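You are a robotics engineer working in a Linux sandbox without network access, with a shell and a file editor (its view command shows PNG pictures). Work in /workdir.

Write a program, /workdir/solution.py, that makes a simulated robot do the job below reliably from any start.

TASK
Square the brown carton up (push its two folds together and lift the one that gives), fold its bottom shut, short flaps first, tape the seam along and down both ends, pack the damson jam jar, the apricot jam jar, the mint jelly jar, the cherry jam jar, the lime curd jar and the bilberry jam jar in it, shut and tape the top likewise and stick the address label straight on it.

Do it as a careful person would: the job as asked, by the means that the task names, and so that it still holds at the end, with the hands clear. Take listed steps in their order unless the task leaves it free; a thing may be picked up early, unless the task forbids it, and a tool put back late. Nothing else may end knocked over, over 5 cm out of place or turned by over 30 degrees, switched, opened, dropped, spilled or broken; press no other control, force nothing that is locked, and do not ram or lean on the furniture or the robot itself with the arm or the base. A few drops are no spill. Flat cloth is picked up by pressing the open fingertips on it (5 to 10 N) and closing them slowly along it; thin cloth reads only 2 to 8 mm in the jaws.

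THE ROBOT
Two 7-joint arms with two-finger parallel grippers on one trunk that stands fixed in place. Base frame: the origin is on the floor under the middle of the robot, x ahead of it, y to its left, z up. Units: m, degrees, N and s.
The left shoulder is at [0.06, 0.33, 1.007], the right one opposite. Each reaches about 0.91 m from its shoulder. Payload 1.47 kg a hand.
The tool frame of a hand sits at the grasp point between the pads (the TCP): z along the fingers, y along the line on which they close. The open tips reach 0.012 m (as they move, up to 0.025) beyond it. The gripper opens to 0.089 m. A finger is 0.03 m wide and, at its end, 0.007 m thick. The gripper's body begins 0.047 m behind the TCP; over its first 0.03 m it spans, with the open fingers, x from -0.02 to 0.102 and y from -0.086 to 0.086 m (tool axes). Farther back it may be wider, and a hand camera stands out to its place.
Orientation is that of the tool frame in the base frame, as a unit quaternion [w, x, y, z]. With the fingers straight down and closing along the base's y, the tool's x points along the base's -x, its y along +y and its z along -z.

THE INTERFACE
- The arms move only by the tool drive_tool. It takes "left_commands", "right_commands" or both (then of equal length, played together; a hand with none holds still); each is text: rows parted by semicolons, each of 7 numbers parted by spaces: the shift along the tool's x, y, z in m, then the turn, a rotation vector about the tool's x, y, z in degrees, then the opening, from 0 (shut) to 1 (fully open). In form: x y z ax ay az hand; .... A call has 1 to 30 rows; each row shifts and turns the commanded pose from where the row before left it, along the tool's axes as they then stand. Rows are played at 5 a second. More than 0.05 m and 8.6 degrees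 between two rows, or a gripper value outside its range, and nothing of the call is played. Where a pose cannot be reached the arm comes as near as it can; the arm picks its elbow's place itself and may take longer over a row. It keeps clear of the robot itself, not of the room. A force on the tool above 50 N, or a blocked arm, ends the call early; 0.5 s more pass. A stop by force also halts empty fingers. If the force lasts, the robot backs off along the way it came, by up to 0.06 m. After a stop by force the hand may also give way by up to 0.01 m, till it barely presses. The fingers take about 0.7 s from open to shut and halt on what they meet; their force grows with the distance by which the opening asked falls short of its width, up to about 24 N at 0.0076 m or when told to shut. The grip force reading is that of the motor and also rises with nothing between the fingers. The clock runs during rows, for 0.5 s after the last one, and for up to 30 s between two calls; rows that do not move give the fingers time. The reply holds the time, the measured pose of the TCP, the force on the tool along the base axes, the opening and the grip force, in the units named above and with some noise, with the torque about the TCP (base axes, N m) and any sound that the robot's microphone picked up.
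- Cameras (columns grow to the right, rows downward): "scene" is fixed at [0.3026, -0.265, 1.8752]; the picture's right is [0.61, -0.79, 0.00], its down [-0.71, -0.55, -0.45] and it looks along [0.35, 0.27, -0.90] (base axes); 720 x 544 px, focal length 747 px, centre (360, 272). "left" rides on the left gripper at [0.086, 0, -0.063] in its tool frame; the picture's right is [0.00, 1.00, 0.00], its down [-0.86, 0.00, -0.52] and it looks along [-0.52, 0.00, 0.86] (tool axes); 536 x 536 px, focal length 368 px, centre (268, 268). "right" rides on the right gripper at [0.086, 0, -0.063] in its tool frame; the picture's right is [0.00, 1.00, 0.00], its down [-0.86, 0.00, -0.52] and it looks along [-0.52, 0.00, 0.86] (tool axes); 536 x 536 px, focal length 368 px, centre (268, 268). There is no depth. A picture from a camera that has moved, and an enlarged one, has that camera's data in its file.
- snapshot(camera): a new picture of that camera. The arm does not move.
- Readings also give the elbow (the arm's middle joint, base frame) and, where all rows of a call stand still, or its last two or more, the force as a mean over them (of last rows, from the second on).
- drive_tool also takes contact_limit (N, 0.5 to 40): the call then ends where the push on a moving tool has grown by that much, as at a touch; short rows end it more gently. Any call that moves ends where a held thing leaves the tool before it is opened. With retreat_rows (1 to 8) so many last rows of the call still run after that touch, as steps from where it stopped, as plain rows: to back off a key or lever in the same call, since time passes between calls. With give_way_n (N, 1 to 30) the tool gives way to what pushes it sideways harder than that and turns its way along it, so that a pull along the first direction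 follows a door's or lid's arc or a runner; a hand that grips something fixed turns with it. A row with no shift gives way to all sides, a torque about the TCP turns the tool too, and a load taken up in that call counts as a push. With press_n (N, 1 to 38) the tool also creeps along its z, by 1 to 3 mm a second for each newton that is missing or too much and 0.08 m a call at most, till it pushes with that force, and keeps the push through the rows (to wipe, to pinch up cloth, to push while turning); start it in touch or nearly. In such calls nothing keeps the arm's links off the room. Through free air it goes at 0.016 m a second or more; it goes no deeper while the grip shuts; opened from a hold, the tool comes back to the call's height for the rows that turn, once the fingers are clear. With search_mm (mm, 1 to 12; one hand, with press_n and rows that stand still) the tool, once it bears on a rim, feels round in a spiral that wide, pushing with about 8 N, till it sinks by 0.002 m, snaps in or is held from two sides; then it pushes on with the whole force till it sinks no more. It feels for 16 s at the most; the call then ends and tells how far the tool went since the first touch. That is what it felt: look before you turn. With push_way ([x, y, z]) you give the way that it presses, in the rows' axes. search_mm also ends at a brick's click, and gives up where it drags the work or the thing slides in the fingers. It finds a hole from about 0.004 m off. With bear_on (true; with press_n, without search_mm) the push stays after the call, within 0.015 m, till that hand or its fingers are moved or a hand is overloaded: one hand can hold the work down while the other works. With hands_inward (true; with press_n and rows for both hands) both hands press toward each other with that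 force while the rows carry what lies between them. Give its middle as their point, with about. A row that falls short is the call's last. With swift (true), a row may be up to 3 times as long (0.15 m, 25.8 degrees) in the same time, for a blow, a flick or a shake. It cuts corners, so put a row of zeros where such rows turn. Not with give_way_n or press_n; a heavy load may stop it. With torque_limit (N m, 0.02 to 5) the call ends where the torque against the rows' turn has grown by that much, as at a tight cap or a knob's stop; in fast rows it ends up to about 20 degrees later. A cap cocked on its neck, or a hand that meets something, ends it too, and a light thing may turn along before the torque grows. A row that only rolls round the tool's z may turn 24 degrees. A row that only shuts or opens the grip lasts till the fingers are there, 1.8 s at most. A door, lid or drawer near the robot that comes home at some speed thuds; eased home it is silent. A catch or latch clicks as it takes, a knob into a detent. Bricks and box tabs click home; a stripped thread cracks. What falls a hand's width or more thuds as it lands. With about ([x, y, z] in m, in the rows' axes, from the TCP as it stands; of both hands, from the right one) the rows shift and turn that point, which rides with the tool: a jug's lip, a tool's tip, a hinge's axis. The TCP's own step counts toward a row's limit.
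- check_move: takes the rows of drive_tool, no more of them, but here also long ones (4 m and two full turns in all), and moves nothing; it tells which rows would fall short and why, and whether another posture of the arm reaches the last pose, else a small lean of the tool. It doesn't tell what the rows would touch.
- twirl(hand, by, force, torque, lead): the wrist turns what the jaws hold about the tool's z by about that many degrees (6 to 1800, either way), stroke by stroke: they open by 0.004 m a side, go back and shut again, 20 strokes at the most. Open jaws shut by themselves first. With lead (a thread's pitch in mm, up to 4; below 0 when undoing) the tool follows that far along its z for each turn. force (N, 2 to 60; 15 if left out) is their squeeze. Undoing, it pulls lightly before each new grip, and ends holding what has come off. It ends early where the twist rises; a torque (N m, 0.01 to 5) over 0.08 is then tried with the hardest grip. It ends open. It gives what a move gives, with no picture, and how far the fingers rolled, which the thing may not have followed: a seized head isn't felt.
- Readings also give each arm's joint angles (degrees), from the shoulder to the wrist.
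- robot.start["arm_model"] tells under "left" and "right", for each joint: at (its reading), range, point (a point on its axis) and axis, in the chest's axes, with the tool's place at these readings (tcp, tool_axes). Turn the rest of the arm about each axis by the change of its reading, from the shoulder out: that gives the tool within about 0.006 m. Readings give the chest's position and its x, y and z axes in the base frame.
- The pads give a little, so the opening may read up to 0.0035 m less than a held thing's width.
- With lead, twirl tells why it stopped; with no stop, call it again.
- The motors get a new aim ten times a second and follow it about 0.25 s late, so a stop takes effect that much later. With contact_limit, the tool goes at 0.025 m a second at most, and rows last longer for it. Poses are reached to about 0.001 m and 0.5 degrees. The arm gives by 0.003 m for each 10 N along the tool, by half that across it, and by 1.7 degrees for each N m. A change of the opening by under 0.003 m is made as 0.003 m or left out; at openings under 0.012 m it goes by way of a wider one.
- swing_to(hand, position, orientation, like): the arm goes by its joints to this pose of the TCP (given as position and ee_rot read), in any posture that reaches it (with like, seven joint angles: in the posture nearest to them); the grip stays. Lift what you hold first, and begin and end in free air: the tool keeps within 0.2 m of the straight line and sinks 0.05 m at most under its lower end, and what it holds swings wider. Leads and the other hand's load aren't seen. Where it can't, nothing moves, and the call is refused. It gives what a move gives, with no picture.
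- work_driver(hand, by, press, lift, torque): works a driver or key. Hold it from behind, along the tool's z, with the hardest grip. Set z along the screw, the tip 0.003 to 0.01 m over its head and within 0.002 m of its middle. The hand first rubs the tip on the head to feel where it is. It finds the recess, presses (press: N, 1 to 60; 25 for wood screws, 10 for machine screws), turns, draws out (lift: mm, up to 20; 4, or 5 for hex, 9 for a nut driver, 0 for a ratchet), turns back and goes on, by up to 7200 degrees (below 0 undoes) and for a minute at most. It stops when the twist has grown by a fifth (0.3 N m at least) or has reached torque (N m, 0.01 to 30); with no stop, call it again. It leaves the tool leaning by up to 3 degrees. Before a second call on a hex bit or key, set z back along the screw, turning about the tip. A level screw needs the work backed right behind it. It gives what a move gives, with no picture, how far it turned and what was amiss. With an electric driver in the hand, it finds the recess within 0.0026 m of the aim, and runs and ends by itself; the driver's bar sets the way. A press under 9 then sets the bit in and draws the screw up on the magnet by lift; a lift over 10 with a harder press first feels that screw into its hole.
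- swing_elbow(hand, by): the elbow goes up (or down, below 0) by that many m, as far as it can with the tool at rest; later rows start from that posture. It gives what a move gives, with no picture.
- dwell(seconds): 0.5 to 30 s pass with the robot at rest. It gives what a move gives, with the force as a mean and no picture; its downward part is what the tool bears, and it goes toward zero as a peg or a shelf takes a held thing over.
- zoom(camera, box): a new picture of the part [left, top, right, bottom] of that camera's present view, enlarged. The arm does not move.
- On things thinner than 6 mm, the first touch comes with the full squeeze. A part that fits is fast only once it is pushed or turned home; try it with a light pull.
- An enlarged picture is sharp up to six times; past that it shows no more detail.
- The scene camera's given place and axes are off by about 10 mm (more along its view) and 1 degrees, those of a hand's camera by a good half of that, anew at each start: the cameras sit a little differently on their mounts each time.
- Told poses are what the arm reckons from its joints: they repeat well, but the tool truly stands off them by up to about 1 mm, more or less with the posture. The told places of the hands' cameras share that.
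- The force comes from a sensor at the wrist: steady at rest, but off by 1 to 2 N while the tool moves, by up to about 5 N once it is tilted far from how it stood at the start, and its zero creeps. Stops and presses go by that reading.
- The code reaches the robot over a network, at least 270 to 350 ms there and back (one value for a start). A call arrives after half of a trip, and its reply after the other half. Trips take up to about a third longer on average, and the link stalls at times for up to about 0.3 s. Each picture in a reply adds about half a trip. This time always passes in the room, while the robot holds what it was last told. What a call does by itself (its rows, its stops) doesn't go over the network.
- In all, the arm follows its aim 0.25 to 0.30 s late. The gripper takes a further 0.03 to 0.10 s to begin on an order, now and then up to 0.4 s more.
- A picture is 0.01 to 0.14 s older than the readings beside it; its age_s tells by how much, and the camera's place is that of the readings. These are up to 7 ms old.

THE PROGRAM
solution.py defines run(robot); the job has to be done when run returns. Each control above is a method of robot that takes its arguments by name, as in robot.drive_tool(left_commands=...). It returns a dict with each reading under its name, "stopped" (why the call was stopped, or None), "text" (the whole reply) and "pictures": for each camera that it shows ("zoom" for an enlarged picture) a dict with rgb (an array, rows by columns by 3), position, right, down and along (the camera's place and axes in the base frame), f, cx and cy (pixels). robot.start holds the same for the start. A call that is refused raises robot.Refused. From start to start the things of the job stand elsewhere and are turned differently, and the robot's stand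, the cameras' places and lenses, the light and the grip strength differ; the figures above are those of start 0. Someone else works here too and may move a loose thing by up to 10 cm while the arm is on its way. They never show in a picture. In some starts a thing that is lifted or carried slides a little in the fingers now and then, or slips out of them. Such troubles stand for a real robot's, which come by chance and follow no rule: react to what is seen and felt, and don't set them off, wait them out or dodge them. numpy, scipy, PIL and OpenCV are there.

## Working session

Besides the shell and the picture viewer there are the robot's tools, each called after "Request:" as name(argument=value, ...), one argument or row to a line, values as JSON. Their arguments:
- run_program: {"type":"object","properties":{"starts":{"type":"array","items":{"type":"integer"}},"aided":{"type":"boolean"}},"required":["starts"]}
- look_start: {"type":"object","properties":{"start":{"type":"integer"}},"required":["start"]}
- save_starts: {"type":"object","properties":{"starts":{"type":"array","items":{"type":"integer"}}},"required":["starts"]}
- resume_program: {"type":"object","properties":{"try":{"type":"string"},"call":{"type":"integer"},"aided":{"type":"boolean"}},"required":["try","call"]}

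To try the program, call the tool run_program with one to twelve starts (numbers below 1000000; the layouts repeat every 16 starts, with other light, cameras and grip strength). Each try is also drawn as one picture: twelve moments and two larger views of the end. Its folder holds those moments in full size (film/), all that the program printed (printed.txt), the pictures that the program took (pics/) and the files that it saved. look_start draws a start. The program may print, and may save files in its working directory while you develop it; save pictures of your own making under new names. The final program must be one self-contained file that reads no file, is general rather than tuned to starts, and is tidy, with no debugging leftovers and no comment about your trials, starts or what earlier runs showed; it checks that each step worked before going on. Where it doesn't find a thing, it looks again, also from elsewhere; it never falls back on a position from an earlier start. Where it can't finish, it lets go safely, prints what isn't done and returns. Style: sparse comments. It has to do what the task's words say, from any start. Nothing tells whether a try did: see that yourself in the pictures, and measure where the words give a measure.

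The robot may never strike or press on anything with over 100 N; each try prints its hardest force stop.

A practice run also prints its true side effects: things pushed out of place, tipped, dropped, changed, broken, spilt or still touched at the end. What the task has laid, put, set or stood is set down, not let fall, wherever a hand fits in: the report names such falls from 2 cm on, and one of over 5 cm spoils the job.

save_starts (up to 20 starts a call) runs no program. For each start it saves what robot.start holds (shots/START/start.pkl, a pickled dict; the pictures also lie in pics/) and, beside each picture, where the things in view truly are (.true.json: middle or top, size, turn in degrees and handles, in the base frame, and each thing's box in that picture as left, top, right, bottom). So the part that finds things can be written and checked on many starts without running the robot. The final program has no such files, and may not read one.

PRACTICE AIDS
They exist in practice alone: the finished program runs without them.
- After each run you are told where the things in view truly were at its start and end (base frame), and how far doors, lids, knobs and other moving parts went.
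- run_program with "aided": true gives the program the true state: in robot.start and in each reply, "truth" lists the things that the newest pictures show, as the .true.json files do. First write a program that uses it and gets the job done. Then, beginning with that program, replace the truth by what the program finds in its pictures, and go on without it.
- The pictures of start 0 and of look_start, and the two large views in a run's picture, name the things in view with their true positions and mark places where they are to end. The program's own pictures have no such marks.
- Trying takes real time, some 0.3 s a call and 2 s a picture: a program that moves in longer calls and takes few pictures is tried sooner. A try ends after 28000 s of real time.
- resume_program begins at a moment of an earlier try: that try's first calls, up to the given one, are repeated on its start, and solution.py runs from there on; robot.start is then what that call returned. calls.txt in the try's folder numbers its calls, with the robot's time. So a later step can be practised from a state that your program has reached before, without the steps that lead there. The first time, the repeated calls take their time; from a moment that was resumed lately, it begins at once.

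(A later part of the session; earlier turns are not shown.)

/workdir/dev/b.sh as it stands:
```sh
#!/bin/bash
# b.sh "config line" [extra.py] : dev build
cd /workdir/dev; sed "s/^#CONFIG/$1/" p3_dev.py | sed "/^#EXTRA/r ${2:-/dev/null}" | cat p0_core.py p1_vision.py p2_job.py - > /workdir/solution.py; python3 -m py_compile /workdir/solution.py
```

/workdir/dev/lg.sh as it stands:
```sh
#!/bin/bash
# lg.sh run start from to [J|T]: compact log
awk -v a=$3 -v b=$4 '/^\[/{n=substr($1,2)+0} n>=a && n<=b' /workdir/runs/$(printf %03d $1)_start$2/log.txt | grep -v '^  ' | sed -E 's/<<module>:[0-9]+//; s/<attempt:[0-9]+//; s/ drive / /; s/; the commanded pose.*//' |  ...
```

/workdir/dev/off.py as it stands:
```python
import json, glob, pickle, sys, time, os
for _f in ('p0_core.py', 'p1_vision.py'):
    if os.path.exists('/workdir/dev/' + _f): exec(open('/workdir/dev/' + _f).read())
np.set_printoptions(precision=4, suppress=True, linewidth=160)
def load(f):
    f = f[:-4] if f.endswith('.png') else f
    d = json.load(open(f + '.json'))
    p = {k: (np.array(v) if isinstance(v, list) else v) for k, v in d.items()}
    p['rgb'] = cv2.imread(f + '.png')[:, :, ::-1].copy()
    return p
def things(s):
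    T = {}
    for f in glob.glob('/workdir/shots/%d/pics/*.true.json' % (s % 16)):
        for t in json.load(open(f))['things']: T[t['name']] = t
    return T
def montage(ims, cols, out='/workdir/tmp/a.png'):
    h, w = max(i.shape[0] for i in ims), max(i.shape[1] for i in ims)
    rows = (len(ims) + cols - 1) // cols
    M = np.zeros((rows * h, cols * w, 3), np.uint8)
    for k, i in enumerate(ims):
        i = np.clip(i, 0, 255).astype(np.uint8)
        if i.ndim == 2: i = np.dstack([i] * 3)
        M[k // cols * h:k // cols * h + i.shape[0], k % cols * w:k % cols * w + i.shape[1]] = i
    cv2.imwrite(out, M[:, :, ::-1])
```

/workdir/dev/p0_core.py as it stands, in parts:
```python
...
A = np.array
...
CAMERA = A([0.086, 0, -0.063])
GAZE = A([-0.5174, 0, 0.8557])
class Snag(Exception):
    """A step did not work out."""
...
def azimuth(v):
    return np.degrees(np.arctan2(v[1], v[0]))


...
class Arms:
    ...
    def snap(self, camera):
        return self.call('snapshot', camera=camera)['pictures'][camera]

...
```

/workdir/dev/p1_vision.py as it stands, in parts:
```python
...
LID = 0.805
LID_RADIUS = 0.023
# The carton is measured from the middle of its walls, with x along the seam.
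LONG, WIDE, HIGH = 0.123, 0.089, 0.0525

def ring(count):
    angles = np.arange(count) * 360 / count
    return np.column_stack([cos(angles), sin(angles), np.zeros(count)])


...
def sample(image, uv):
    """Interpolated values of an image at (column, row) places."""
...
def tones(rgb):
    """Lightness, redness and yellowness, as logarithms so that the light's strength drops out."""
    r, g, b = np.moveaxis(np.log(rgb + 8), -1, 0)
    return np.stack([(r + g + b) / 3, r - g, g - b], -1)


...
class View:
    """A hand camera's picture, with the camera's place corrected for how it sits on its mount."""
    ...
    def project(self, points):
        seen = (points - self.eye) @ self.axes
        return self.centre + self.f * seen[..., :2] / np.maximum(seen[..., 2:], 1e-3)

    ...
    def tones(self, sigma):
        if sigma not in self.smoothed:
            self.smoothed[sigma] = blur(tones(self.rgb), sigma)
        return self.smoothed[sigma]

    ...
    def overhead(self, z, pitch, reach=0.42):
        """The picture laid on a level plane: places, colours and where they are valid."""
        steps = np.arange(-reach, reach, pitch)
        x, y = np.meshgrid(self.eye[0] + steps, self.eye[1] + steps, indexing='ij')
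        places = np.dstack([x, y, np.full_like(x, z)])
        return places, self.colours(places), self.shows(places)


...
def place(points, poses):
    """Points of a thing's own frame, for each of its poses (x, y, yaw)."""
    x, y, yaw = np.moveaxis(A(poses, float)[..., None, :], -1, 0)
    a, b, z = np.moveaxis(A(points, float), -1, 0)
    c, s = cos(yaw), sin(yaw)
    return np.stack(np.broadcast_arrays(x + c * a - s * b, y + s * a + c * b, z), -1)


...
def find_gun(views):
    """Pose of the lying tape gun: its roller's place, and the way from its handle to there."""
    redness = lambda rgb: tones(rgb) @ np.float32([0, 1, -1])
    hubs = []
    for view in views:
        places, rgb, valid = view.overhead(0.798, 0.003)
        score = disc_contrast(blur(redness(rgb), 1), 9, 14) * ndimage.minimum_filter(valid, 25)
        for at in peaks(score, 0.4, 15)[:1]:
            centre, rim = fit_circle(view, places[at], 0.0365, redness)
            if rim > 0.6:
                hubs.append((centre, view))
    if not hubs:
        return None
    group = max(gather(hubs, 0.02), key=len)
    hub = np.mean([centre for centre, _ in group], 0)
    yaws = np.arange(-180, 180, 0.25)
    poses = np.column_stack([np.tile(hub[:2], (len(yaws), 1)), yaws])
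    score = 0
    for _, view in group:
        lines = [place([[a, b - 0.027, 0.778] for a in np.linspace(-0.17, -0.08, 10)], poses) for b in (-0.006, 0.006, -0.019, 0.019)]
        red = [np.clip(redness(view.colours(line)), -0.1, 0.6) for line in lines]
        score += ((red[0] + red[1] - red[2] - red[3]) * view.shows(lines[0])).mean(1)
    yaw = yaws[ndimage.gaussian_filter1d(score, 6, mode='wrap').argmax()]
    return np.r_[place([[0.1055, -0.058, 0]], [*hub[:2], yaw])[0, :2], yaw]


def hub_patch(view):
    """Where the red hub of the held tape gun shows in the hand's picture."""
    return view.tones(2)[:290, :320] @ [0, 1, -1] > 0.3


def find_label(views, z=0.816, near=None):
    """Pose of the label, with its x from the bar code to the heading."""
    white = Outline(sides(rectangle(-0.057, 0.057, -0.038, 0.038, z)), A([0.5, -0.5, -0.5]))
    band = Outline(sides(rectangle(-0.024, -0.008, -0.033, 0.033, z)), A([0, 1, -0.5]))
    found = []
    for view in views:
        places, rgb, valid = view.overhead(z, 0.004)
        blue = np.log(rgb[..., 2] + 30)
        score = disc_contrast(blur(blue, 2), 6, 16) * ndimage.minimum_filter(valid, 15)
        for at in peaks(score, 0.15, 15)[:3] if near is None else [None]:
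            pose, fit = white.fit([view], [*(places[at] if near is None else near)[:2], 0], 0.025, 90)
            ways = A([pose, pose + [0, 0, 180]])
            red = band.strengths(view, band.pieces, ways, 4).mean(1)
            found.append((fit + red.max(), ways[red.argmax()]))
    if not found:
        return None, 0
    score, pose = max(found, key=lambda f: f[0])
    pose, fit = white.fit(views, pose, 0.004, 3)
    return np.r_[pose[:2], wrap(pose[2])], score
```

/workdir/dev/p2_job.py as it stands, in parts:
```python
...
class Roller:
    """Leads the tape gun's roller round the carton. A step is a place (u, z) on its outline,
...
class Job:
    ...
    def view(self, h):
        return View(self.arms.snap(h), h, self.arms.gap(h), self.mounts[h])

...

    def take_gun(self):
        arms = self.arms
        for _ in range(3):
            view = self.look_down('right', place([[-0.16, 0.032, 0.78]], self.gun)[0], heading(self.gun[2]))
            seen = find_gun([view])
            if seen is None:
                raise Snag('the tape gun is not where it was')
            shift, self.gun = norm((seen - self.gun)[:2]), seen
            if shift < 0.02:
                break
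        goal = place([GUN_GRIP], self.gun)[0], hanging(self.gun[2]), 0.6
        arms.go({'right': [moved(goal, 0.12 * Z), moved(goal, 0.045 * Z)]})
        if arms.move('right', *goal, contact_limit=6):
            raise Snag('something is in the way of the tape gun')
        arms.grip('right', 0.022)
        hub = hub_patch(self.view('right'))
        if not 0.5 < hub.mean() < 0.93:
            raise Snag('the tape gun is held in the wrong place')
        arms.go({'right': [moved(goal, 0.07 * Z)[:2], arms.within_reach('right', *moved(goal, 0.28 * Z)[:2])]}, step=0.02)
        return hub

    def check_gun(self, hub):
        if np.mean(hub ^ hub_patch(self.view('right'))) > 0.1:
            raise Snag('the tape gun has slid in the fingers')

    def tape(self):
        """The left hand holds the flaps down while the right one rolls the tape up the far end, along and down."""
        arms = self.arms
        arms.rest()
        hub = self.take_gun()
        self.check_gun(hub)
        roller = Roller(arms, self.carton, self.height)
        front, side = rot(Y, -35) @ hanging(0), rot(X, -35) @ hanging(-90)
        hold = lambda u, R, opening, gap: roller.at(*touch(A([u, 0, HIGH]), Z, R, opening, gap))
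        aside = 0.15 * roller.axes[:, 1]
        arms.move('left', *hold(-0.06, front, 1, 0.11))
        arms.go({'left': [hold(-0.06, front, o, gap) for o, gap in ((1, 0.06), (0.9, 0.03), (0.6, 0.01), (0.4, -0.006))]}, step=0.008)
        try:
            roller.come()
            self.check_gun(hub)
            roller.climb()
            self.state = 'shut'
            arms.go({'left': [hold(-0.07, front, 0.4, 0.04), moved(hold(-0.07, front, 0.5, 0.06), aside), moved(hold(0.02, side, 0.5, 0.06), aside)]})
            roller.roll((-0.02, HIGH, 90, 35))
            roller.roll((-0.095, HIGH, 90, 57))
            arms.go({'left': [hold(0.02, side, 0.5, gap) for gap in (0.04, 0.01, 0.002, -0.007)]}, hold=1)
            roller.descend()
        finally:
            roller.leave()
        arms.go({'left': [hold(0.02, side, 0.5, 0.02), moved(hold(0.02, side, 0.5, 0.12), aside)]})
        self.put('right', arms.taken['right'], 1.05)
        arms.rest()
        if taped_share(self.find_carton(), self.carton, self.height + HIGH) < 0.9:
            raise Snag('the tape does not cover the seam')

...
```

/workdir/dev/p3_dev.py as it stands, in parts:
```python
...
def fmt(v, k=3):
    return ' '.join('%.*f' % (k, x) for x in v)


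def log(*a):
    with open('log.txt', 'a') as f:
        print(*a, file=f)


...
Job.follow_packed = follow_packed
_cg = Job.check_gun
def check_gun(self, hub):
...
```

View /workdir/tmp/a.png

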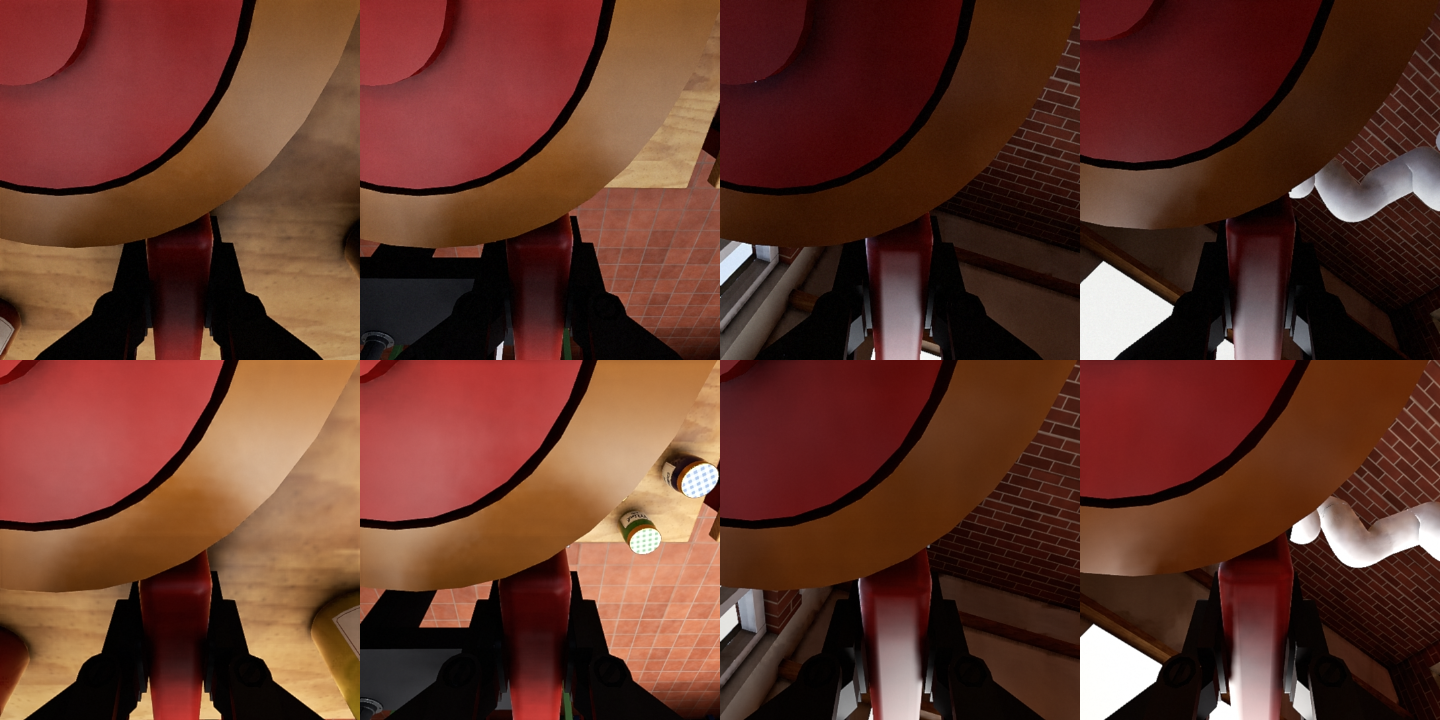

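```bash
cd /workdir; python3 - <<'EOF'
p='/workdir/dev/p1_vision.py'
s=open(p).read()
def rep(a,b):
    global s
    assert s.count(a)==1, a
    s=s.replace(a,b)
a=s.index('def hub_patch'); b=s.index('def find_label')
s=s[:a]+'''def hub_gauge(view, gun):
    """A function that tells from the hand's picture how far off its place the rim of the gripped gun's hub lies."""
    offsets = np.arange(-0.012, 0.012, 0.0002)
    spokes = view.project(place(HUB + ring(48)[26:33, None] * (HUB_RADIUS + offsets[:, None]), gun))
    return lambda later: offsets[np.diff(sample(later.tones(8), spokes) @ [0, 1, -1]).argmin(1)]


'''+s[b:]
rep("LID_RADIUS = 0.023\n","LID_RADIUS = 0.023\nHUB, HUB_RADIUS = A([-0.1055, 0.058, 0.798]), 0.0365\n")
rep("view.overhead(0.798, 0.003)","view.overhead(HUB[2], 0.003)")
rep("places[at], 0.0365, redness","places[at], HUB_RADIUS, redness")
rep("place([[0.1055, -0.058, 0]], [*hub[:2], yaw])","place([-HUB], [*hub[:2], yaw])")
open(p,'w').write(s)
EOF
cat > tmp/t.py <<'EOF'
exec(open('/workdir/dev/off.py').read())
for d in ['049_start9','049_start10','049_start52','049_start55','048_start52']:
    fs = glob.glob('/workdir/runs/%s/state_01.pkl' % d) or glob.glob('/workdir/runs/044_start52/state_01.pkl')
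    mount = pickle.load(open(fs[0],'rb'))['job']['mounts']['right']
    print(d, mount[:3]); gauge=None
    for f in sorted(glob.glob('/workdir/runs/%s/pics/*_right.png' % d)):
        v = View(load(f), 'right', 0.022, mount)
        red = (v.tones(2)[:100,:200] @ [0,1,-1] > 0.3).mean()
        if red < 0.5 or int(f[-13:-10]) < 20: continue
        if v.eye[2] < 0.85 or gauge is None:
            R = v.told[1] @ np.column_stack([Y, np.cross(GAZE, Y), GAZE]).T
            tcp = v.told[0] - R @ CAMERA; yaw = azimuth(R[:,0])
            gun = np.r_[place([[0.203,-0.032,0]], [*tcp[:2], yaw])[0,:2], yaw]
            v.eye = v.eye - Z*(tcp[2]-0.773)
            gauge = hub_gauge(v, gun); r0 = gauge(v); print(' ', f[-13:-10], 'grip', np.round(1000*r0,1))
        else:
            r = gauge(v); print('     ', f[-13:-10], '%.1f' % (1000*np.median(abs(r-r0))), end='')
    print()
EOF
python3 tmp/t.py
```

```text
049_start9 [ 0.0017 -0.0056 -0.005 ]
  127 grip [-1.6 -0.4 -3.2 -3.2 -6.4 -7.6 -9.8]
      139 13.2      151 9.2      163 4.4  172 grip [-4.8 -4.6 -4.4 -4.  -3.8 -3.4 -3. ]
      175 0.2      179 1.0      203 1.2      215 4.2      227 6.2      235 5.0      329 4.8      340 5.8  349 grip [-6.6 -6.4 -5.8 -5.4 -5.2 -4.4 -4. ]
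      352 1.0      356 1.4      378 1.2      390 3.0
049_start10 [-0.0012 -0.0016 -0.0069]
  114 grip [ 6.6 11.  -3.2 -6.8  0.8 -0.2 -2.2]
      133 11.0      145 9.8      157 8.8      169 11.6  178 grip [-1.  -0.8 -1.4 -0.8 -0.6 -0.6 -0.8]
      180 0.2      185 1.0      207 5.2      220 4.8      232 4.6      240 4.6      313 2.2      361 1.6      372 7.4  382 grip [-3.8 -3.6 -3.4 -3.2 -2.8 -2.4 -2. ]
      384 0.2      388 1.4      409 0.8      420 6.2
049_start52 [0.002  0.0021 0.0015]
  124 grip [-12.  -12.    7.8  -6.8  -7.2  -2.2  -1.4]
      157 0.4      175 7.0      187 5.2      199 4.8      210 6.8  219 grip [-1.  -0.8 -0.4 -0.2  0.   0.2  0.2]
      221 0.2      226 1.2      247 3.4      258 8.6      270 8.6      278 8.4      324 7.0      411 8.0      422 8.0  432 grip [-0.8 -0.6 -0.4  0.   0.2  0.2  0.2]
      434 0.0      438 1.4      457 0.4      467 8.2
049_start55 [-0.0049 -0.0077  0.0009]
  094 grip [ -2.6  -2.    0.6   3.4   8.6  10.6 -12. ]
      114 9.2      126 4.0      139 6.0      151 4.2  161 grip [-3.6 -3.4 -4.2 -3.2 -3.  -2.8 -2.4]
      192 8.6  199 grip [-2.6 -2.  -3.4 -2.6 -2.  -2.  -1.8]
      222 7.4      229 9.4  236 grip [-4.4 -3.8 -3.8 -3.2 -3.2 -3.  -2.6]
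      259 6.2      265 8.6  273 grip [-4.8 -4.4 -4.8 -4.2 -3.8 -3.6 -3. ]
      302 7.6  309 grip [-2.2 -2.4 -3.2 -2.6 -3.6 -3.4 -2. ]

048_start52 [0.0018 0.002  0.0015]
  033 grip [-1.2 -1.  -0.8 -0.4 -0.2 -0.2 -0.2]
      048 0.2      063 4.8      077 6.6      091 4.0      105 0.0
```

```bash
cd /workdir; python3 - <<'EOF'
p='/workdir/dev/p2_job.py'
s=open(p).read()
def rep(a,b):
    global s
    assert s.count(a)==1, a
    s=s.replace(a,b)
rep('''    def take_gun(self):
''','''    def take_gun(self):
        """Lifts the tape gun. Gives a function that checks that it still sits in the fingers as it was gripped."""
''')
rep('''        hub = hub_patch(self.view('right'))
        if not 0.5 < hub.mean() < 0.93:
''','''        view = self.view('right')
        gauge = hub_gauge(view, self.gun)
        rim = gauge(view)
        if np.ptp(np.sort(rim)[1:-1]) > 0.005:
''')
rep('''        return hub

    def check_gun(self, hub):
        if np.mean(hub ^ hub_patch(self.view('right'))) > 0.1:
            raise Snag('the tape gun has slid in the fingers')
''','''
        def check_seat():
            if np.sort(abs(gauge(self.view('right')) - rim))[-2] > 0.003:
                raise Snag('the tape gun has slid in the fingers')
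        return check_seat
''')
rep('''        hub = self.take_gun()
        self.check_gun(hub)
''','''        check_seat = self.take_gun()
        check_seat()
''')
rep("            self.check_gun(hub)\n","            check_seat()\n")
open(p,'w').write(s)
p='/workdir/dev/p3_dev.py'
s=open(p).read()
a=s.index('_cg = Job.check_gun'); b=s.index('#EXTRA')
s=s[:a]+'''_hg = hub_gauge
GAUGE = [None]
def hub_gauge(view, gun):
    g = _hg(view, gun); r0 = g(view); log('HUB0', fmt(1000 * r0, 1))
    def h(v):
        r = g(v); log('HUB %.1f' % (1000 * np.sort(abs(r - r0))[-2])); return r
    GAUGE[0] = h
    return h
_lv = Roller.leave
def leave(self):
    _lv(self); log('OFFSET', fmt(1000 * self.offset, 1), self.step); GAUGE[0](View(self.arms.snap('right'), 'right', 0.022, np.zeros(6)))
Roller.leave = leave
'''+s[b:]
open(p,'w').write(s)
EOF
dev/b.sh "LAST=99"; dev/lg.sh 49 52 74 82; dev/lg.sh 49 10 238 246;  dev/lg.sh 49 52 246 252
```

```text
[74 t=161] travel:1045<pick_jar:1058 | R 0.771 -0.323 0.888 F(0.9 0.4 -0.6) o=76.7 
[75 t=161] snaps pick_jar:1059<park:1092 right Bb=0 Bt=0 Bw=178 Rt=-0 Rw=2 in [0.61, -0.015, 0.828] yaw -90.0 tilt 0
[76 t=163] pick_jar:1066<park:1092 | R 0.792 -0.342 0.841 F(1.3 0.3 0.0) o=76.7 
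[77 t=166] pick_jar:1067<park:1092 | R 0.812 -0.361 0.793 F(1.0 0.4 -0.3) o=76.7 
[78 t=168] grip:248<pick_jar:1069 | R 0.812 -0.361 0.794 F(0.7 0.3 -0.2) o=50.0 
[79 t=170] pick_jar:1070<park:1092 | R 0.811 -0.360 0.865 F(0.8 -0.1 -0.1) o=34.0 stopped in row 4 (right hand): the held thing left the tool
SNAG ('a thing slipped out of the right hand',) check_holds 219
[80 t=171] let_go:1423 | L 0.419 0.330 1.050 F(0.1 -0.1 0.0) o=88.0 | R 0.811 -0.360 0.865 F(0.8 0.4 -0.2) o=46.7 
[81 t=174] let_go:1424 | L 0.419 0.330 1.170 F(0.3 0.0 -0.1) o=87.5 | R 0.796 -0.346 0.979 F(0.7 0.4 -0.7) o=46.7 
[82 t=177] rest:260<let_go:1427 | L 0.420 0.331 1.120 F(0.2 -0.3 0.2) o=88.0 | R 0.420 -0.330 1.119 F(0.7 0.0 -0.5) o=88.3 
[238 t=595] travel:1045<pick_jar:1058 | R 0.494 -0.321 0.910 F(0.8 0.5 0.5) o=75.1 
[239 t=595] snaps pick_jar:1059<pack:1151 right Bt=-32 Bw=88 Fb=90 Ft=-32 Rt=-0 Rw=92 in [0.549, 0.012, 0.748] yaw 165.0
[240 t=597] pick_jar:1066<pack:1151 | R 0.495 -0.320 0.855 F(0.6 0.5 0.1) o=75.1 
[241 t=600] pick_jar:1067<pack:1151 | R 0.495 -0.320 0.800 F(0.5 0.5 0.2) o=75.1 
[242 t=602] grip:248<pick_jar:1069 | R 0.495 -0.320 0.800 F(0.6 -0.5 0.9) o=50.0 
[243 t=604] pick_jar:1070<pack:1151 | R 0.495 -0.320 0.869 F(0.9 0.2 -0.4) o=34.3 stopped in row 4 (right hand): the held thing left the tool
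SNAG ('a thing slipped out of the right hand',) check_holds 219
[244 t=607] let_go:1423 | L 0.479 0.301 1.019 F(0.4 0.2 -0.2) o=88.7 | R 0.495 -0.320 0.870 F(0.7 0.3 -0.1) o=47.6 
[245 t=609] let_go:1424 | L 0.479 0.300 1.139 F(0.3 0.4 -0.3) o=88.7 | R 0.495 -0.320 0.990 F(1.0 0.4 0.4) o=47.6 
[246 t=613] rest:260<let_go:1427 | L 0.420 0.331 1.120 F(0.4 0.1 0.0) o=88.7 | R 0.419 -0.330 1.121 F(1.0 0.5 0.1) o=86.4 
[246 t=610] pack:1162 | L 0.478 0.300 1.019 F(0.2 -0.2 0.4) o=88.8 
=== STEP 12 pack the apricot jam jar  after call 246
[247 t=615] travel:1045<pick_jar:1058 | L 0.704 0.433 0.909 F(0.3 -0.4 0.1) o=75.6 
[248 t=615] snaps pick_jar:1059<pack:1151 left Bb=90 Bt=-32 Bw=89 Ft=-32 Rt=-0 in [0.593, 0.012, 0.748] yaw 165.0 tilt 90
[249 t=617] pick_jar:1066<pack:1151 | L 0.708 0.432 0.855 F(0.1 -0.6 0.9) o=75.6 
[250 t=620] pick_jar:1067<pack:1151 | L 0.708 0.433 0.799 F(0.1 -0.6 0.2) o=75.6 
[251 t=622] grip:248<pick_jar:1069 | L 0.708 0.433 0.800 F(0.0 -0.4 0.2) o=34.3 
SNAG ('the left hand missed its grip',) grip 250
[252 t=624] let_go:1423 | L 0.708 0.433 0.800 F(0.1 -0.5 0.2) o=47.5 | R 0.422 -0.331 1.051 F(0.3 0.4 0.0) o=88.3 
```

Request:
run_program(
  starts=[55,11,28,13,14,15],
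  aided=true,
)

```text
start 55: the program ran to its end; ended at 268 s after 134 calls; force stops 0; side effects: none; picture: runs/050_start55/film.png
truly, at the start (base frame, m): brown carton middle [0.605, 0.085, 0.742], turned -90.0 degrees; damson jam jar middle [0.458, 0.333, 0.772], turned 129.0 degrees; brown carton inside top [0.56, 0.085, 0.828], turned -90.0 degrees; apricot jam jar middle [0.779, 0.159, 0.772], turned -10.0 degrees; mint jelly jar middle [0.763, 0.256, 0.772], turned -133.0 degrees; cherry jam jar middle [0.784, -0.215, 0.772], turned -85.0 degrees; lime curd jar middle [0.489, -0.253, 0.772], turned 7.0 degrees; bilberry jam jar middle [0.695, -0.262, 0.772], turned -99.0 degrees; address label middle [0.63, 0.385, 0.816], turned -90.0 degrees; brown carton left bottom flap middle [0.515, 0.12, 0.749], turned to 0.0 degrees (shut 90.0, open 0.0); label feeder middle [0.656, 0.385, 0.777], turned -90.0 degrees; brown carton front bottom flap middle [0.511, 0.085, 0.742], turned to 0.0 degrees (shut 90.0, open 0.0); brown carton left wall middle [0.605, 0.12, 0.749], turned to 2.0 degrees (shut 90.0, open 0.0); brown carton back bottom flap middle [0.511, -0.085, 0.752], turned to 0.0 degrees (shut 90.0, open 0.0); brown carton left top flap middle [0.695, 0.12, 0.749], turned to 0.0 degrees (shut 90.0, open 0.0); brown carton front top flap middle [0.699, 0.085, 0.742], turned to 0.0 degrees (shut 90.0, open 0.0)
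truly, at the end (base frame, m): damson jam jar middle [0.458, 0.333, 0.772], turned 129.0 degrees; brown carton inside top [0.56, 0.085, 0.828], turned -90.0 degrees; apricot jam jar middle [0.682, 0.525, 0.772], turned 60.0 degrees; mint jelly jar middle [0.717, 0.254, 0.772], turned -154.0 degrees; cherry jam jar middle [0.764, -0.301, 0.772], turned -91.0 degrees; lime curd jar middle [0.489, -0.253, 0.772], turned 7.0 degrees; bilberry jam jar middle [0.695, -0.524, 0.772], turned 178.0 degrees; address label middle [0.63, 0.385, 0.816], turned -90.0 degrees; label feeder middle [0.656, 0.385, 0.777], turned -90.0 degrees; red tape gun middle [0.628, -0.385, 0.769], turned 0.0 degrees; brown carton left bottom flap middle [0.515, 0.12, 0.749], turned to 0.0 degrees (shut 90.0, open 0.0); brown carton right bottom flap middle [0.515, -0.12, 0.745], turned to -0.0 degrees (shut 90.0, open 0.0)
truly, parts that move: brown carton left bottom flap turns from 90 (shut) to 0 (open) degrees: 0 at the start, 0 to 0 on the way, 0 at the end; brown carton front bottom flap turns from 90 (shut) to 0 (open) degrees: 0 at the start, 0 to 0 on the way, 0 at the end; brown carton left wall turns from 90 (shut) to 0 (open) degrees: 2 at the start, 2 to 2 on the way, 2 at the end; brown carton back bottom flap turns from 90 (shut) to 0 (open) degrees: 0 at the start, 0 to 0 on the way, 0 at the end; brown carton left top flap turns from 90 (shut) to 0 (open) degrees: 0 at the start, 0 to 0 on the way, 0 at the end; brown carton front top flap turns from 90 (shut) to 0 (open) degrees: 0 at the start, 0 to 0 on the way, 0 at the end; brown carton back wall turns from 90 (shut) to 0 (open) degrees: 178 at the start, 178 to 178 on the way, 178 at the end; brown carton back top flap turns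 from 90 (shut) to 0 (open) degrees: 0 at the start, 0 to 0 on the way, 0 at the end
snag 43 the right hand missed its grip
snag 73 there is no way to grip the cherry jam jar
snag 92 there is no way to grip the cherry jam jar
snag 111 there is no way to grip the cherry jam jar
snag 130 there is no way to grip the cherry jam jar
FAILED step 1 square the carton up Snag('there is no way to grip the cherry jam jar') call 133

start 11: the program ran to its end; ended at 227 s after 107 calls; force stops 0; side effects: none; picture: runs/050_start11/film.png
truly, at the start (base frame, m): brown carton middle [0.579, 0.151, 0.742], turned -79.0 degrees; damson jam jar middle [0.482, 0.353, 0.772], turned 134.0 degrees; brown carton inside top [0.535, 0.142, 0.828], turned -79.0 degrees; apricot jam jar middle [0.813, 0.154, 0.772], turned 55.0 degrees; mint jelly jar middle [0.773, 0.298, 0.772], turned 29.0 degrees; cherry jam jar middle [0.471, -0.196, 0.772], turned 80.0 degrees; lime curd jar middle [0.692, -0.223, 0.772], turned -71.0 degrees; bilberry jam jar middle [0.772, -0.194, 0.772], turned -4.0 degrees; address label middle [0.619, 0.427, 0.816], turned -89.0 degrees; brown carton back bottom flap middle [0.52, -0.034, 0.752], turned to 0.0 degrees (shut 90.0, open 0.0); label feeder middle [0.645, 0.427, 0.777], turned -89.0 degrees; brown carton back wall middle [0.612, -0.015, 0.752], turned to 178.0 degrees (shut 90.0, open 0.0); brown carton left bottom flap middle [0.484, 0.168, 0.749], turned to 0.0 degrees (shut 90.0, open 0.0); brown carton left wall middle [0.572, 0.186, 0.749], turned to 2.0 degrees (shut 90.0, open 0.0); brown carton front bottom flap middle [0.487, 0.133, 0.742], turned to 0.0 degrees (shut 90.0, open 0.0); brown carton back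 top flap middle [0.704, 0.003, 0.752], turned to 0.0 degrees (shut 90.0, open 0.0)
truly, at the end (base frame, m): brown carton middle [0.579, 0.151, 0.742], turned -79.0 degrees; damson jam jar middle [0.482, 0.353, 0.772], turned 134.0 degrees; brown carton inside top [0.535, 0.142, 0.828], turned -79.0 degrees; apricot jam jar middle [0.813, 0.154, 0.772], turned 55.0 degrees; mint jelly jar middle [0.773, 0.298, 0.772], turned 29.0 degrees; cherry jam jar middle [0.471, -0.196, 0.772], turned 80.0 degrees; lime curd jar middle [0.692, -0.223, 0.772], turned -71.0 degrees; bilberry jam jar middle [0.772, -0.194, 0.772], turned -4.0 degrees; address label middle [0.619, 0.427, 0.816], turned -89.0 degrees; brown carton left bottom flap middle [0.484, 0.168, 0.749], turned to 0.0 degrees (shut 90.0, open 0.0); red tape gun middle [0.629, -0.335, 0.769], turned 0.0 degrees; label feeder middle [0.645, 0.427, 0.777], turned -89.0 degrees; brown carton left wall middle [0.572, 0.186, 0.749], turned to 2.0 degrees (shut 90.0, open 0.0); brown carton front bottom flap middle [0.487, 0.133, 0.742], turned to 0.0 degrees (shut 90.0, open 0.0)
truly, parts that move: brown carton back bottom flap turns from 90 (shut) to 0 (open) degrees: 0 at the start, 0 to 0 on the way, 0 at the end; brown carton back wall turns from 90 (shut) to 0 (open) degrees: 178 at the start, 178 to 178 on the way, 178 at the end; brown carton left bottom flap turns from 90 (shut) to 0 (open) degrees: 0 at the start, 0 to 0 on the way, 0 at the end; brown carton left wall turns from 90 (shut) to 0 (open) degrees: 2 at the start, 2 to 2 on the way, 2 at the end; brown carton front bottom flap turns from 90 (shut) to 0 (open) degrees: 0 at the start, 0 to 0 on the way, 0 at the end; brown carton back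 top flap turns from 90 (shut) to 0 (open) degrees: 0 at the start, 0 to 0 on the way, 0 at the end; brown carton left top flap turns from 90 (shut) to 0 (open) degrees: 0 at the start, 0 to 0 on the way, 0 at the end; brown carton front top flap turns from 90 (shut) to 0 (open) degrees: 0 at the start, 0 to 0 on the way, 0 at the end
snag 19 the mint jelly jar is not where it was
snag 40 the mint jelly jar is not where it was
snag 61 the mint jelly jar is not where it was
snag 82 the mint jelly jar is not where it was
snag 103 the mint jelly jar is not where it was
FAILED step 1 square the carton up Snag('the mint jelly jar is not where it was') call 106

start 28: the program ran to its end; ended at 1029 s after 428 calls; force stops 0; side effects: none; picture: runs/050_start28/film.png
truly, at the start (base frame, m): damson jam jar middle [0.608, 0.275, 0.772], turned -130.0 degrees; brown carton inside top [0.621, 0.073, 0.828], turned -89.0 degrees; apricot jam jar middle [0.443, 0.223, 0.772], turned 60.0 degrees; mint jelly jar middle [0.73, 0.318, 0.772], turned -174.0 degrees; cherry jam jar middle [0.529, -0.245, 0.772], turned 107.0 degrees; lime curd jar middle [0.609, -0.259, 0.772], turned -66.0 degrees; bilberry jam jar middle [0.759, -0.239, 0.772], turned 138.0 degrees; address label middle [0.56, 0.422, 0.816], turned -74.0 degrees; brown carton back bottom flap middle [0.573, -0.098, 0.752], turned to 0.0 degrees (shut 90.0, open 0.0); brown carton right bottom flap middle [0.578, -0.133, 0.745], turned to -0.0 degrees (shut 90.0, open 0.0); brown carton back wall middle [0.667, -0.097, 0.752], turned to 178.0 degrees (shut 90.0, open 0.0); brown carton front bottom flap middle [0.571, 0.072, 0.742], turned to 0.0 degrees (shut 90.0, open 0.0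); brown carton left bottom flap middle [0.575, 0.107, 0.749], turned to 0.0 degrees (shut 90.0, open 0.0); red tape gun middle [0.628, -0.385, 0.769], turned 0.0 degrees; brown carton back top flap middle [0.761, -0.095, 0.752], turned to 0.0 degrees (shut 90.0, open 0.0); brown carton left wall middle [0.665, 0.108, 0.749], turned to 2.0 degrees (shut 90.0, open 0.0)
truly, at the end (base frame, m): brown carton middle [0.526, -0.071, 0.792], turned 165.0 degrees; brown carton inside top [0.548, 0.013, 0.748], turned 165.0 degrees; apricot jam jar middle [0.509, 0.025, 0.779], turned 151.0 degrees; cherry jam jar middle [0.576, -0.051, 0.779], turned 172.0 degrees; bilberry jam jar middle [0.592, 0.003, 0.779], turned -164.0 degrees; address label middle [0.56, 0.422, 0.816], turned -74.0 degrees; brown carton back top flap middle [0.565, 0.063, 0.869], turned to 52.6 degrees (shut 90.0, open 0.0); label feeder middle [0.585, 0.429, 0.777], turned -74.0 degrees; brown carton front top flap middle [0.535, -0.038, 0.869], turned to 52.4 degrees (shut 90.0, open 0.0); brown carton right top flap middle [0.474, 0.032, 0.84], turned to 88.4 degrees (shut 90.0, open 0.0); brown carton back wall middle [0.574, 0.096, 0.792], turned to 88.8 degrees (shut 90.0, open 0.0); brown carton right wall middle [0.432, 0.044, 0.792], turned to 91.2 degrees (shut 90.0, open 0.0)
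truly, parts that move: brown carton back bottom flap turns from 90 (shut) to 0 (open) degrees: 0 at the start, -32.7 to 90.3 on the way, 90 at the end; brown carton right bottom flap turns from 90 (shut) to 0 (open) degrees: -0 at the start, -0 to 95.8 on the way, 89.7 at the end; brown carton back wall turns from 90 (shut) to 0 (open) degrees: 178 at the start, 45.4 to 178 on the way, 88.8 at the end; brown carton front bottom flap turns from 90 (shut) to 0 (open) degrees: 0 at the start, -32.7 to 90.3 on the way, 90 at the end; brown carton left bottom flap turns from 90 (shut) to 0 (open) degrees: 0 at the start, -0.1 to 95.1 on the way, 89.7 at the end; brown carton back top flap turns from 90 (shut) to 0 (open) degrees: 0 at the start, -33.1 to 90.3 on the way, 52.6 at the end; brown carton left wall turns from 90 (shut) to 0 (open) degrees: 2 at the start, 2 to 111.4 on the way, 91.2 at the end; brown carton left top flap turns from 90 (shut) to 0 (open) degrees: 0 at the start, -0.6 to 96.6 on the way, 88.4 at the end
snag 306 the tape gun has slid in the fingers
snag 347 a thing slipped out of the right hand
snag 374 the tape gun is not where it was
snag 399 the tape gun is not where it was
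snag 424 the tape gun is not where it was
FAILED step 19 tape the top Snag('the tape gun is not where it was') call 427

start 13: the program ran to its end; ended at 1066 s after 421 calls; force stops 0; side effects: none; picture: runs/050_start13/film.png
truly, at the start (base frame, m): brown carton middle [0.57, 0.071, 0.742], turned -103.0 degrees; damson jam jar middle [0.462, 0.268, 0.772], turned -76.0 degrees; brown carton inside top [0.527, 0.081, 0.828], turned -103.0 degrees; apricot jam jar middle [0.466, 0.367, 0.772], turned 3.0 degrees; mint jelly jar middle [0.599, 0.276, 0.772], turned 33.0 degrees; cherry jam jar middle [0.434, -0.227, 0.772], turned -77.0 degrees; lime curd jar middle [0.552, -0.25, 0.772], turned -89.0 degrees; bilberry jam jar middle [0.695, -0.234, 0.772], turned -123.0 degrees; address label middle [0.654, 0.401, 0.816], turned -65.0 degrees; brown carton left bottom flap middle [0.491, 0.126, 0.749], turned to 0.0 degrees (shut 90.0, open 0.0); brown carton back bottom flap middle [0.44, -0.073, 0.752], turned to 0.0 degrees (shut 90.0, open 0.0); brown carton front bottom flap middle [0.479, 0.093, 0.742], turned to 0.0 degrees (shut 90.0, open 0.0); brown carton left wall middle [0.578, 0.105, 0.749], turned to 2.0 degrees (shut 90.0, open 0.0); brown carton back wall middle [0.532, -0.094, 0.752], turned to 178.0 degrees (shut 90.0, open 0.0); label feeder middle [0.678, 0.412, 0.777], turned -65.0 degrees; brown carton back top flap middle [0.623, -0.116, 0.752], turned to 0.0 degrees (shut 90.0, open 0.0)
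truly, at the end (base frame, m): brown carton middle [0.531, -0.069, 0.792], turned 165.0 degrees; address label middle [0.548, 0.059, 0.845], turned -105.0 degrees; red tape gun middle [0.586, -0.38, 0.769], turned -1.0 degrees; brown carton right top flap middle [0.479, 0.034, 0.839], turned to 89.9 degrees (shut 90.0, open 0.0); brown carton back top flap middle [0.568, 0.056, 0.843], turned to 90.1 degrees (shut 90.0, open 0.0); brown carton front top flap middle [0.542, -0.027, 0.843], turned to 90.1 degrees (shut 90.0, open 0.0); brown carton back wall middle [0.579, 0.098, 0.792], turned to 88.8 degrees (shut 90.0, open 0.0); brown carton right wall middle [0.437, 0.046, 0.792], turned to 91.2 degrees (shut 90.0, open 0.0); label feeder middle [0.678, 0.412, 0.777], turned -65.0 degrees
truly, parts that move: brown carton left bottom flap turns from 90 (shut) to 0 (open) degrees: 0 at the start, -0.1 to 95.1 on the way, 89.7 at the end; brown carton back bottom flap turns from 90 (shut) to 0 (open) degrees: 0 at the start, -32.6 to 90.3 on the way, 90 at the end; brown carton front bottom flap turns from 90 (shut) to 0 (open) degrees: 0 at the start, -33.5 to 90.3 on the way, 90 at the end; brown carton left wall turns from 90 (shut) to 0 (open) degrees: 2 at the start, 2 to 109.5 on the way, 91.2 at the end; brown carton back wall turns from 90 (shut) to 0 (open) degrees: 178 at the start, 45.7 to 178 on the way, 88.8 at the end; brown carton back top flap turns from 90 (shut) to 0 (open) degrees: 0 at the start, -32.6 to 90.3 on the way, 90.1 at the end; brown carton front top flap turns from 90 (shut) to 0 (open) degrees: 0 at the start, -32.2 to 90.3 on the way, 90.1 at the end; brown carton left top flap turns from 90 (shut) to 0 (open) degrees: 0 at the start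, -0.1 to 96 on the way, 89.9 at the end
snag 336 the tape does not cover the seam
done 1065.2

start 14: the simulator could not run this start; take another

start 15: the program ran to its end; ended at 892 s after 354 calls; force stops 0; side effects: none; picture: runs/050_start15/film.png
truly, at the start (base frame, m): brown carton middle [0.552, -0.015, 0.742], turned -77.0 degrees; damson jam jar middle [0.462, 0.17, 0.772], turned 173.0 degrees; brown carton inside top [0.508, -0.025, 0.828], turned -77.0 degrees; apricot jam jar middle [0.43, 0.307, 0.772], turned -110.0 degrees; mint jelly jar middle [0.575, 0.191, 0.772], turned 106.0 degrees; cherry jam jar middle [0.477, -0.378, 0.772], turned -1.0 degrees; lime curd jar middle [0.599, -0.358, 0.772], turned -30.0 degrees; bilberry jam jar middle [0.761, -0.145, 0.772], turned -76.0 degrees; address label middle [0.701, 0.287, 0.816], turned -127.0 degrees; brown carton back bottom flap middle [0.499, -0.202, 0.752], turned to 0.0 degrees (shut 90.0, open 0.0); brown carton back wall middle [0.59, -0.181, 0.752], turned to 178.0 degrees (shut 90.0, open 0.0); brown carton left bottom flap middle [0.456, -0.001, 0.749], turned to 0.0 degrees (shut 90.0, open 0.0); brown carton back top flap middle [0.681, -0.159, 0.752], turned to 0.0 degrees (shut 90.0, open 0.0); brown carton front bottom flap middle [0.46, -0.036, 0.742], turned to 0.0 degrees (shut 90.0, open 0.0); brown carton left wall middle [0.544, 0.019, 0.749], turned to 2.0 degrees (shut 90.0, open 0.0); red tape gun middle [0.578, -0.485, 0.769], turned 0.0 degrees
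truly, at the end (base frame, m): brown carton middle [0.533, -0.074, 0.792], turned 166.0 degrees; address label middle [0.55, 0.053, 0.845], turned -104.0 degrees; brown carton right top flap middle [0.48, 0.028, 0.839], turned to 89.9 degrees (shut 90.0, open 0.0); brown carton back top flap middle [0.57, 0.051, 0.843], turned to 90.1 degrees (shut 90.0, open 0.0); brown carton front top flap middle [0.544, -0.032, 0.843], turned to 90.1 degrees (shut 90.0, open 0.0); red tape gun middle [0.582, -0.486, 0.769], turned 0.0 degrees; brown carton back wall middle [0.581, 0.093, 0.792], turned to 88.4 degrees (shut 90.0, open 0.0); brown carton right wall middle [0.439, 0.04, 0.792], turned to 91.6 degrees (shut 90.0, open 0.0)
truly, parts that move: brown carton back bottom flap turns from 90 (shut) to 0 (open) degrees: 0 at the start, -33.2 to 90.3 on the way, 90 at the end; brown carton back wall turns from 90 (shut) to 0 (open) degrees: 178 at the start, 45 to 178 on the way, 88.4 at the end; brown carton left bottom flap turns from 90 (shut) to 0 (open) degrees: 0 at the start, 0 to 94.4 on the way, 89.7 at the end; brown carton back top flap turns from 90 (shut) to 0 (open) degrees: 0 at the start, -32.8 to 90.3 on the way, 90.1 at the end; brown carton front bottom flap turns from 90 (shut) to 0 (open) degrees: 0 at the start, -32.8 to 90.3 on the way, 90 at the end; brown carton left wall turns from 90 (shut) to 0 (open) degrees: 2 at the start, 2 to 109.4 on the way, 91.6 at the end; brown carton front top flap turns from 90 (shut) to 0 (open) degrees: 0 at the start, -32.6 to 90.3 on the way, 90.1 at the end; brown carton right bottom flap turns from 90 (shut) to 0 (open) degrees: -0 at the start, -0 to 96.1 on the way, 89.7 at the end
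done 891.5
```

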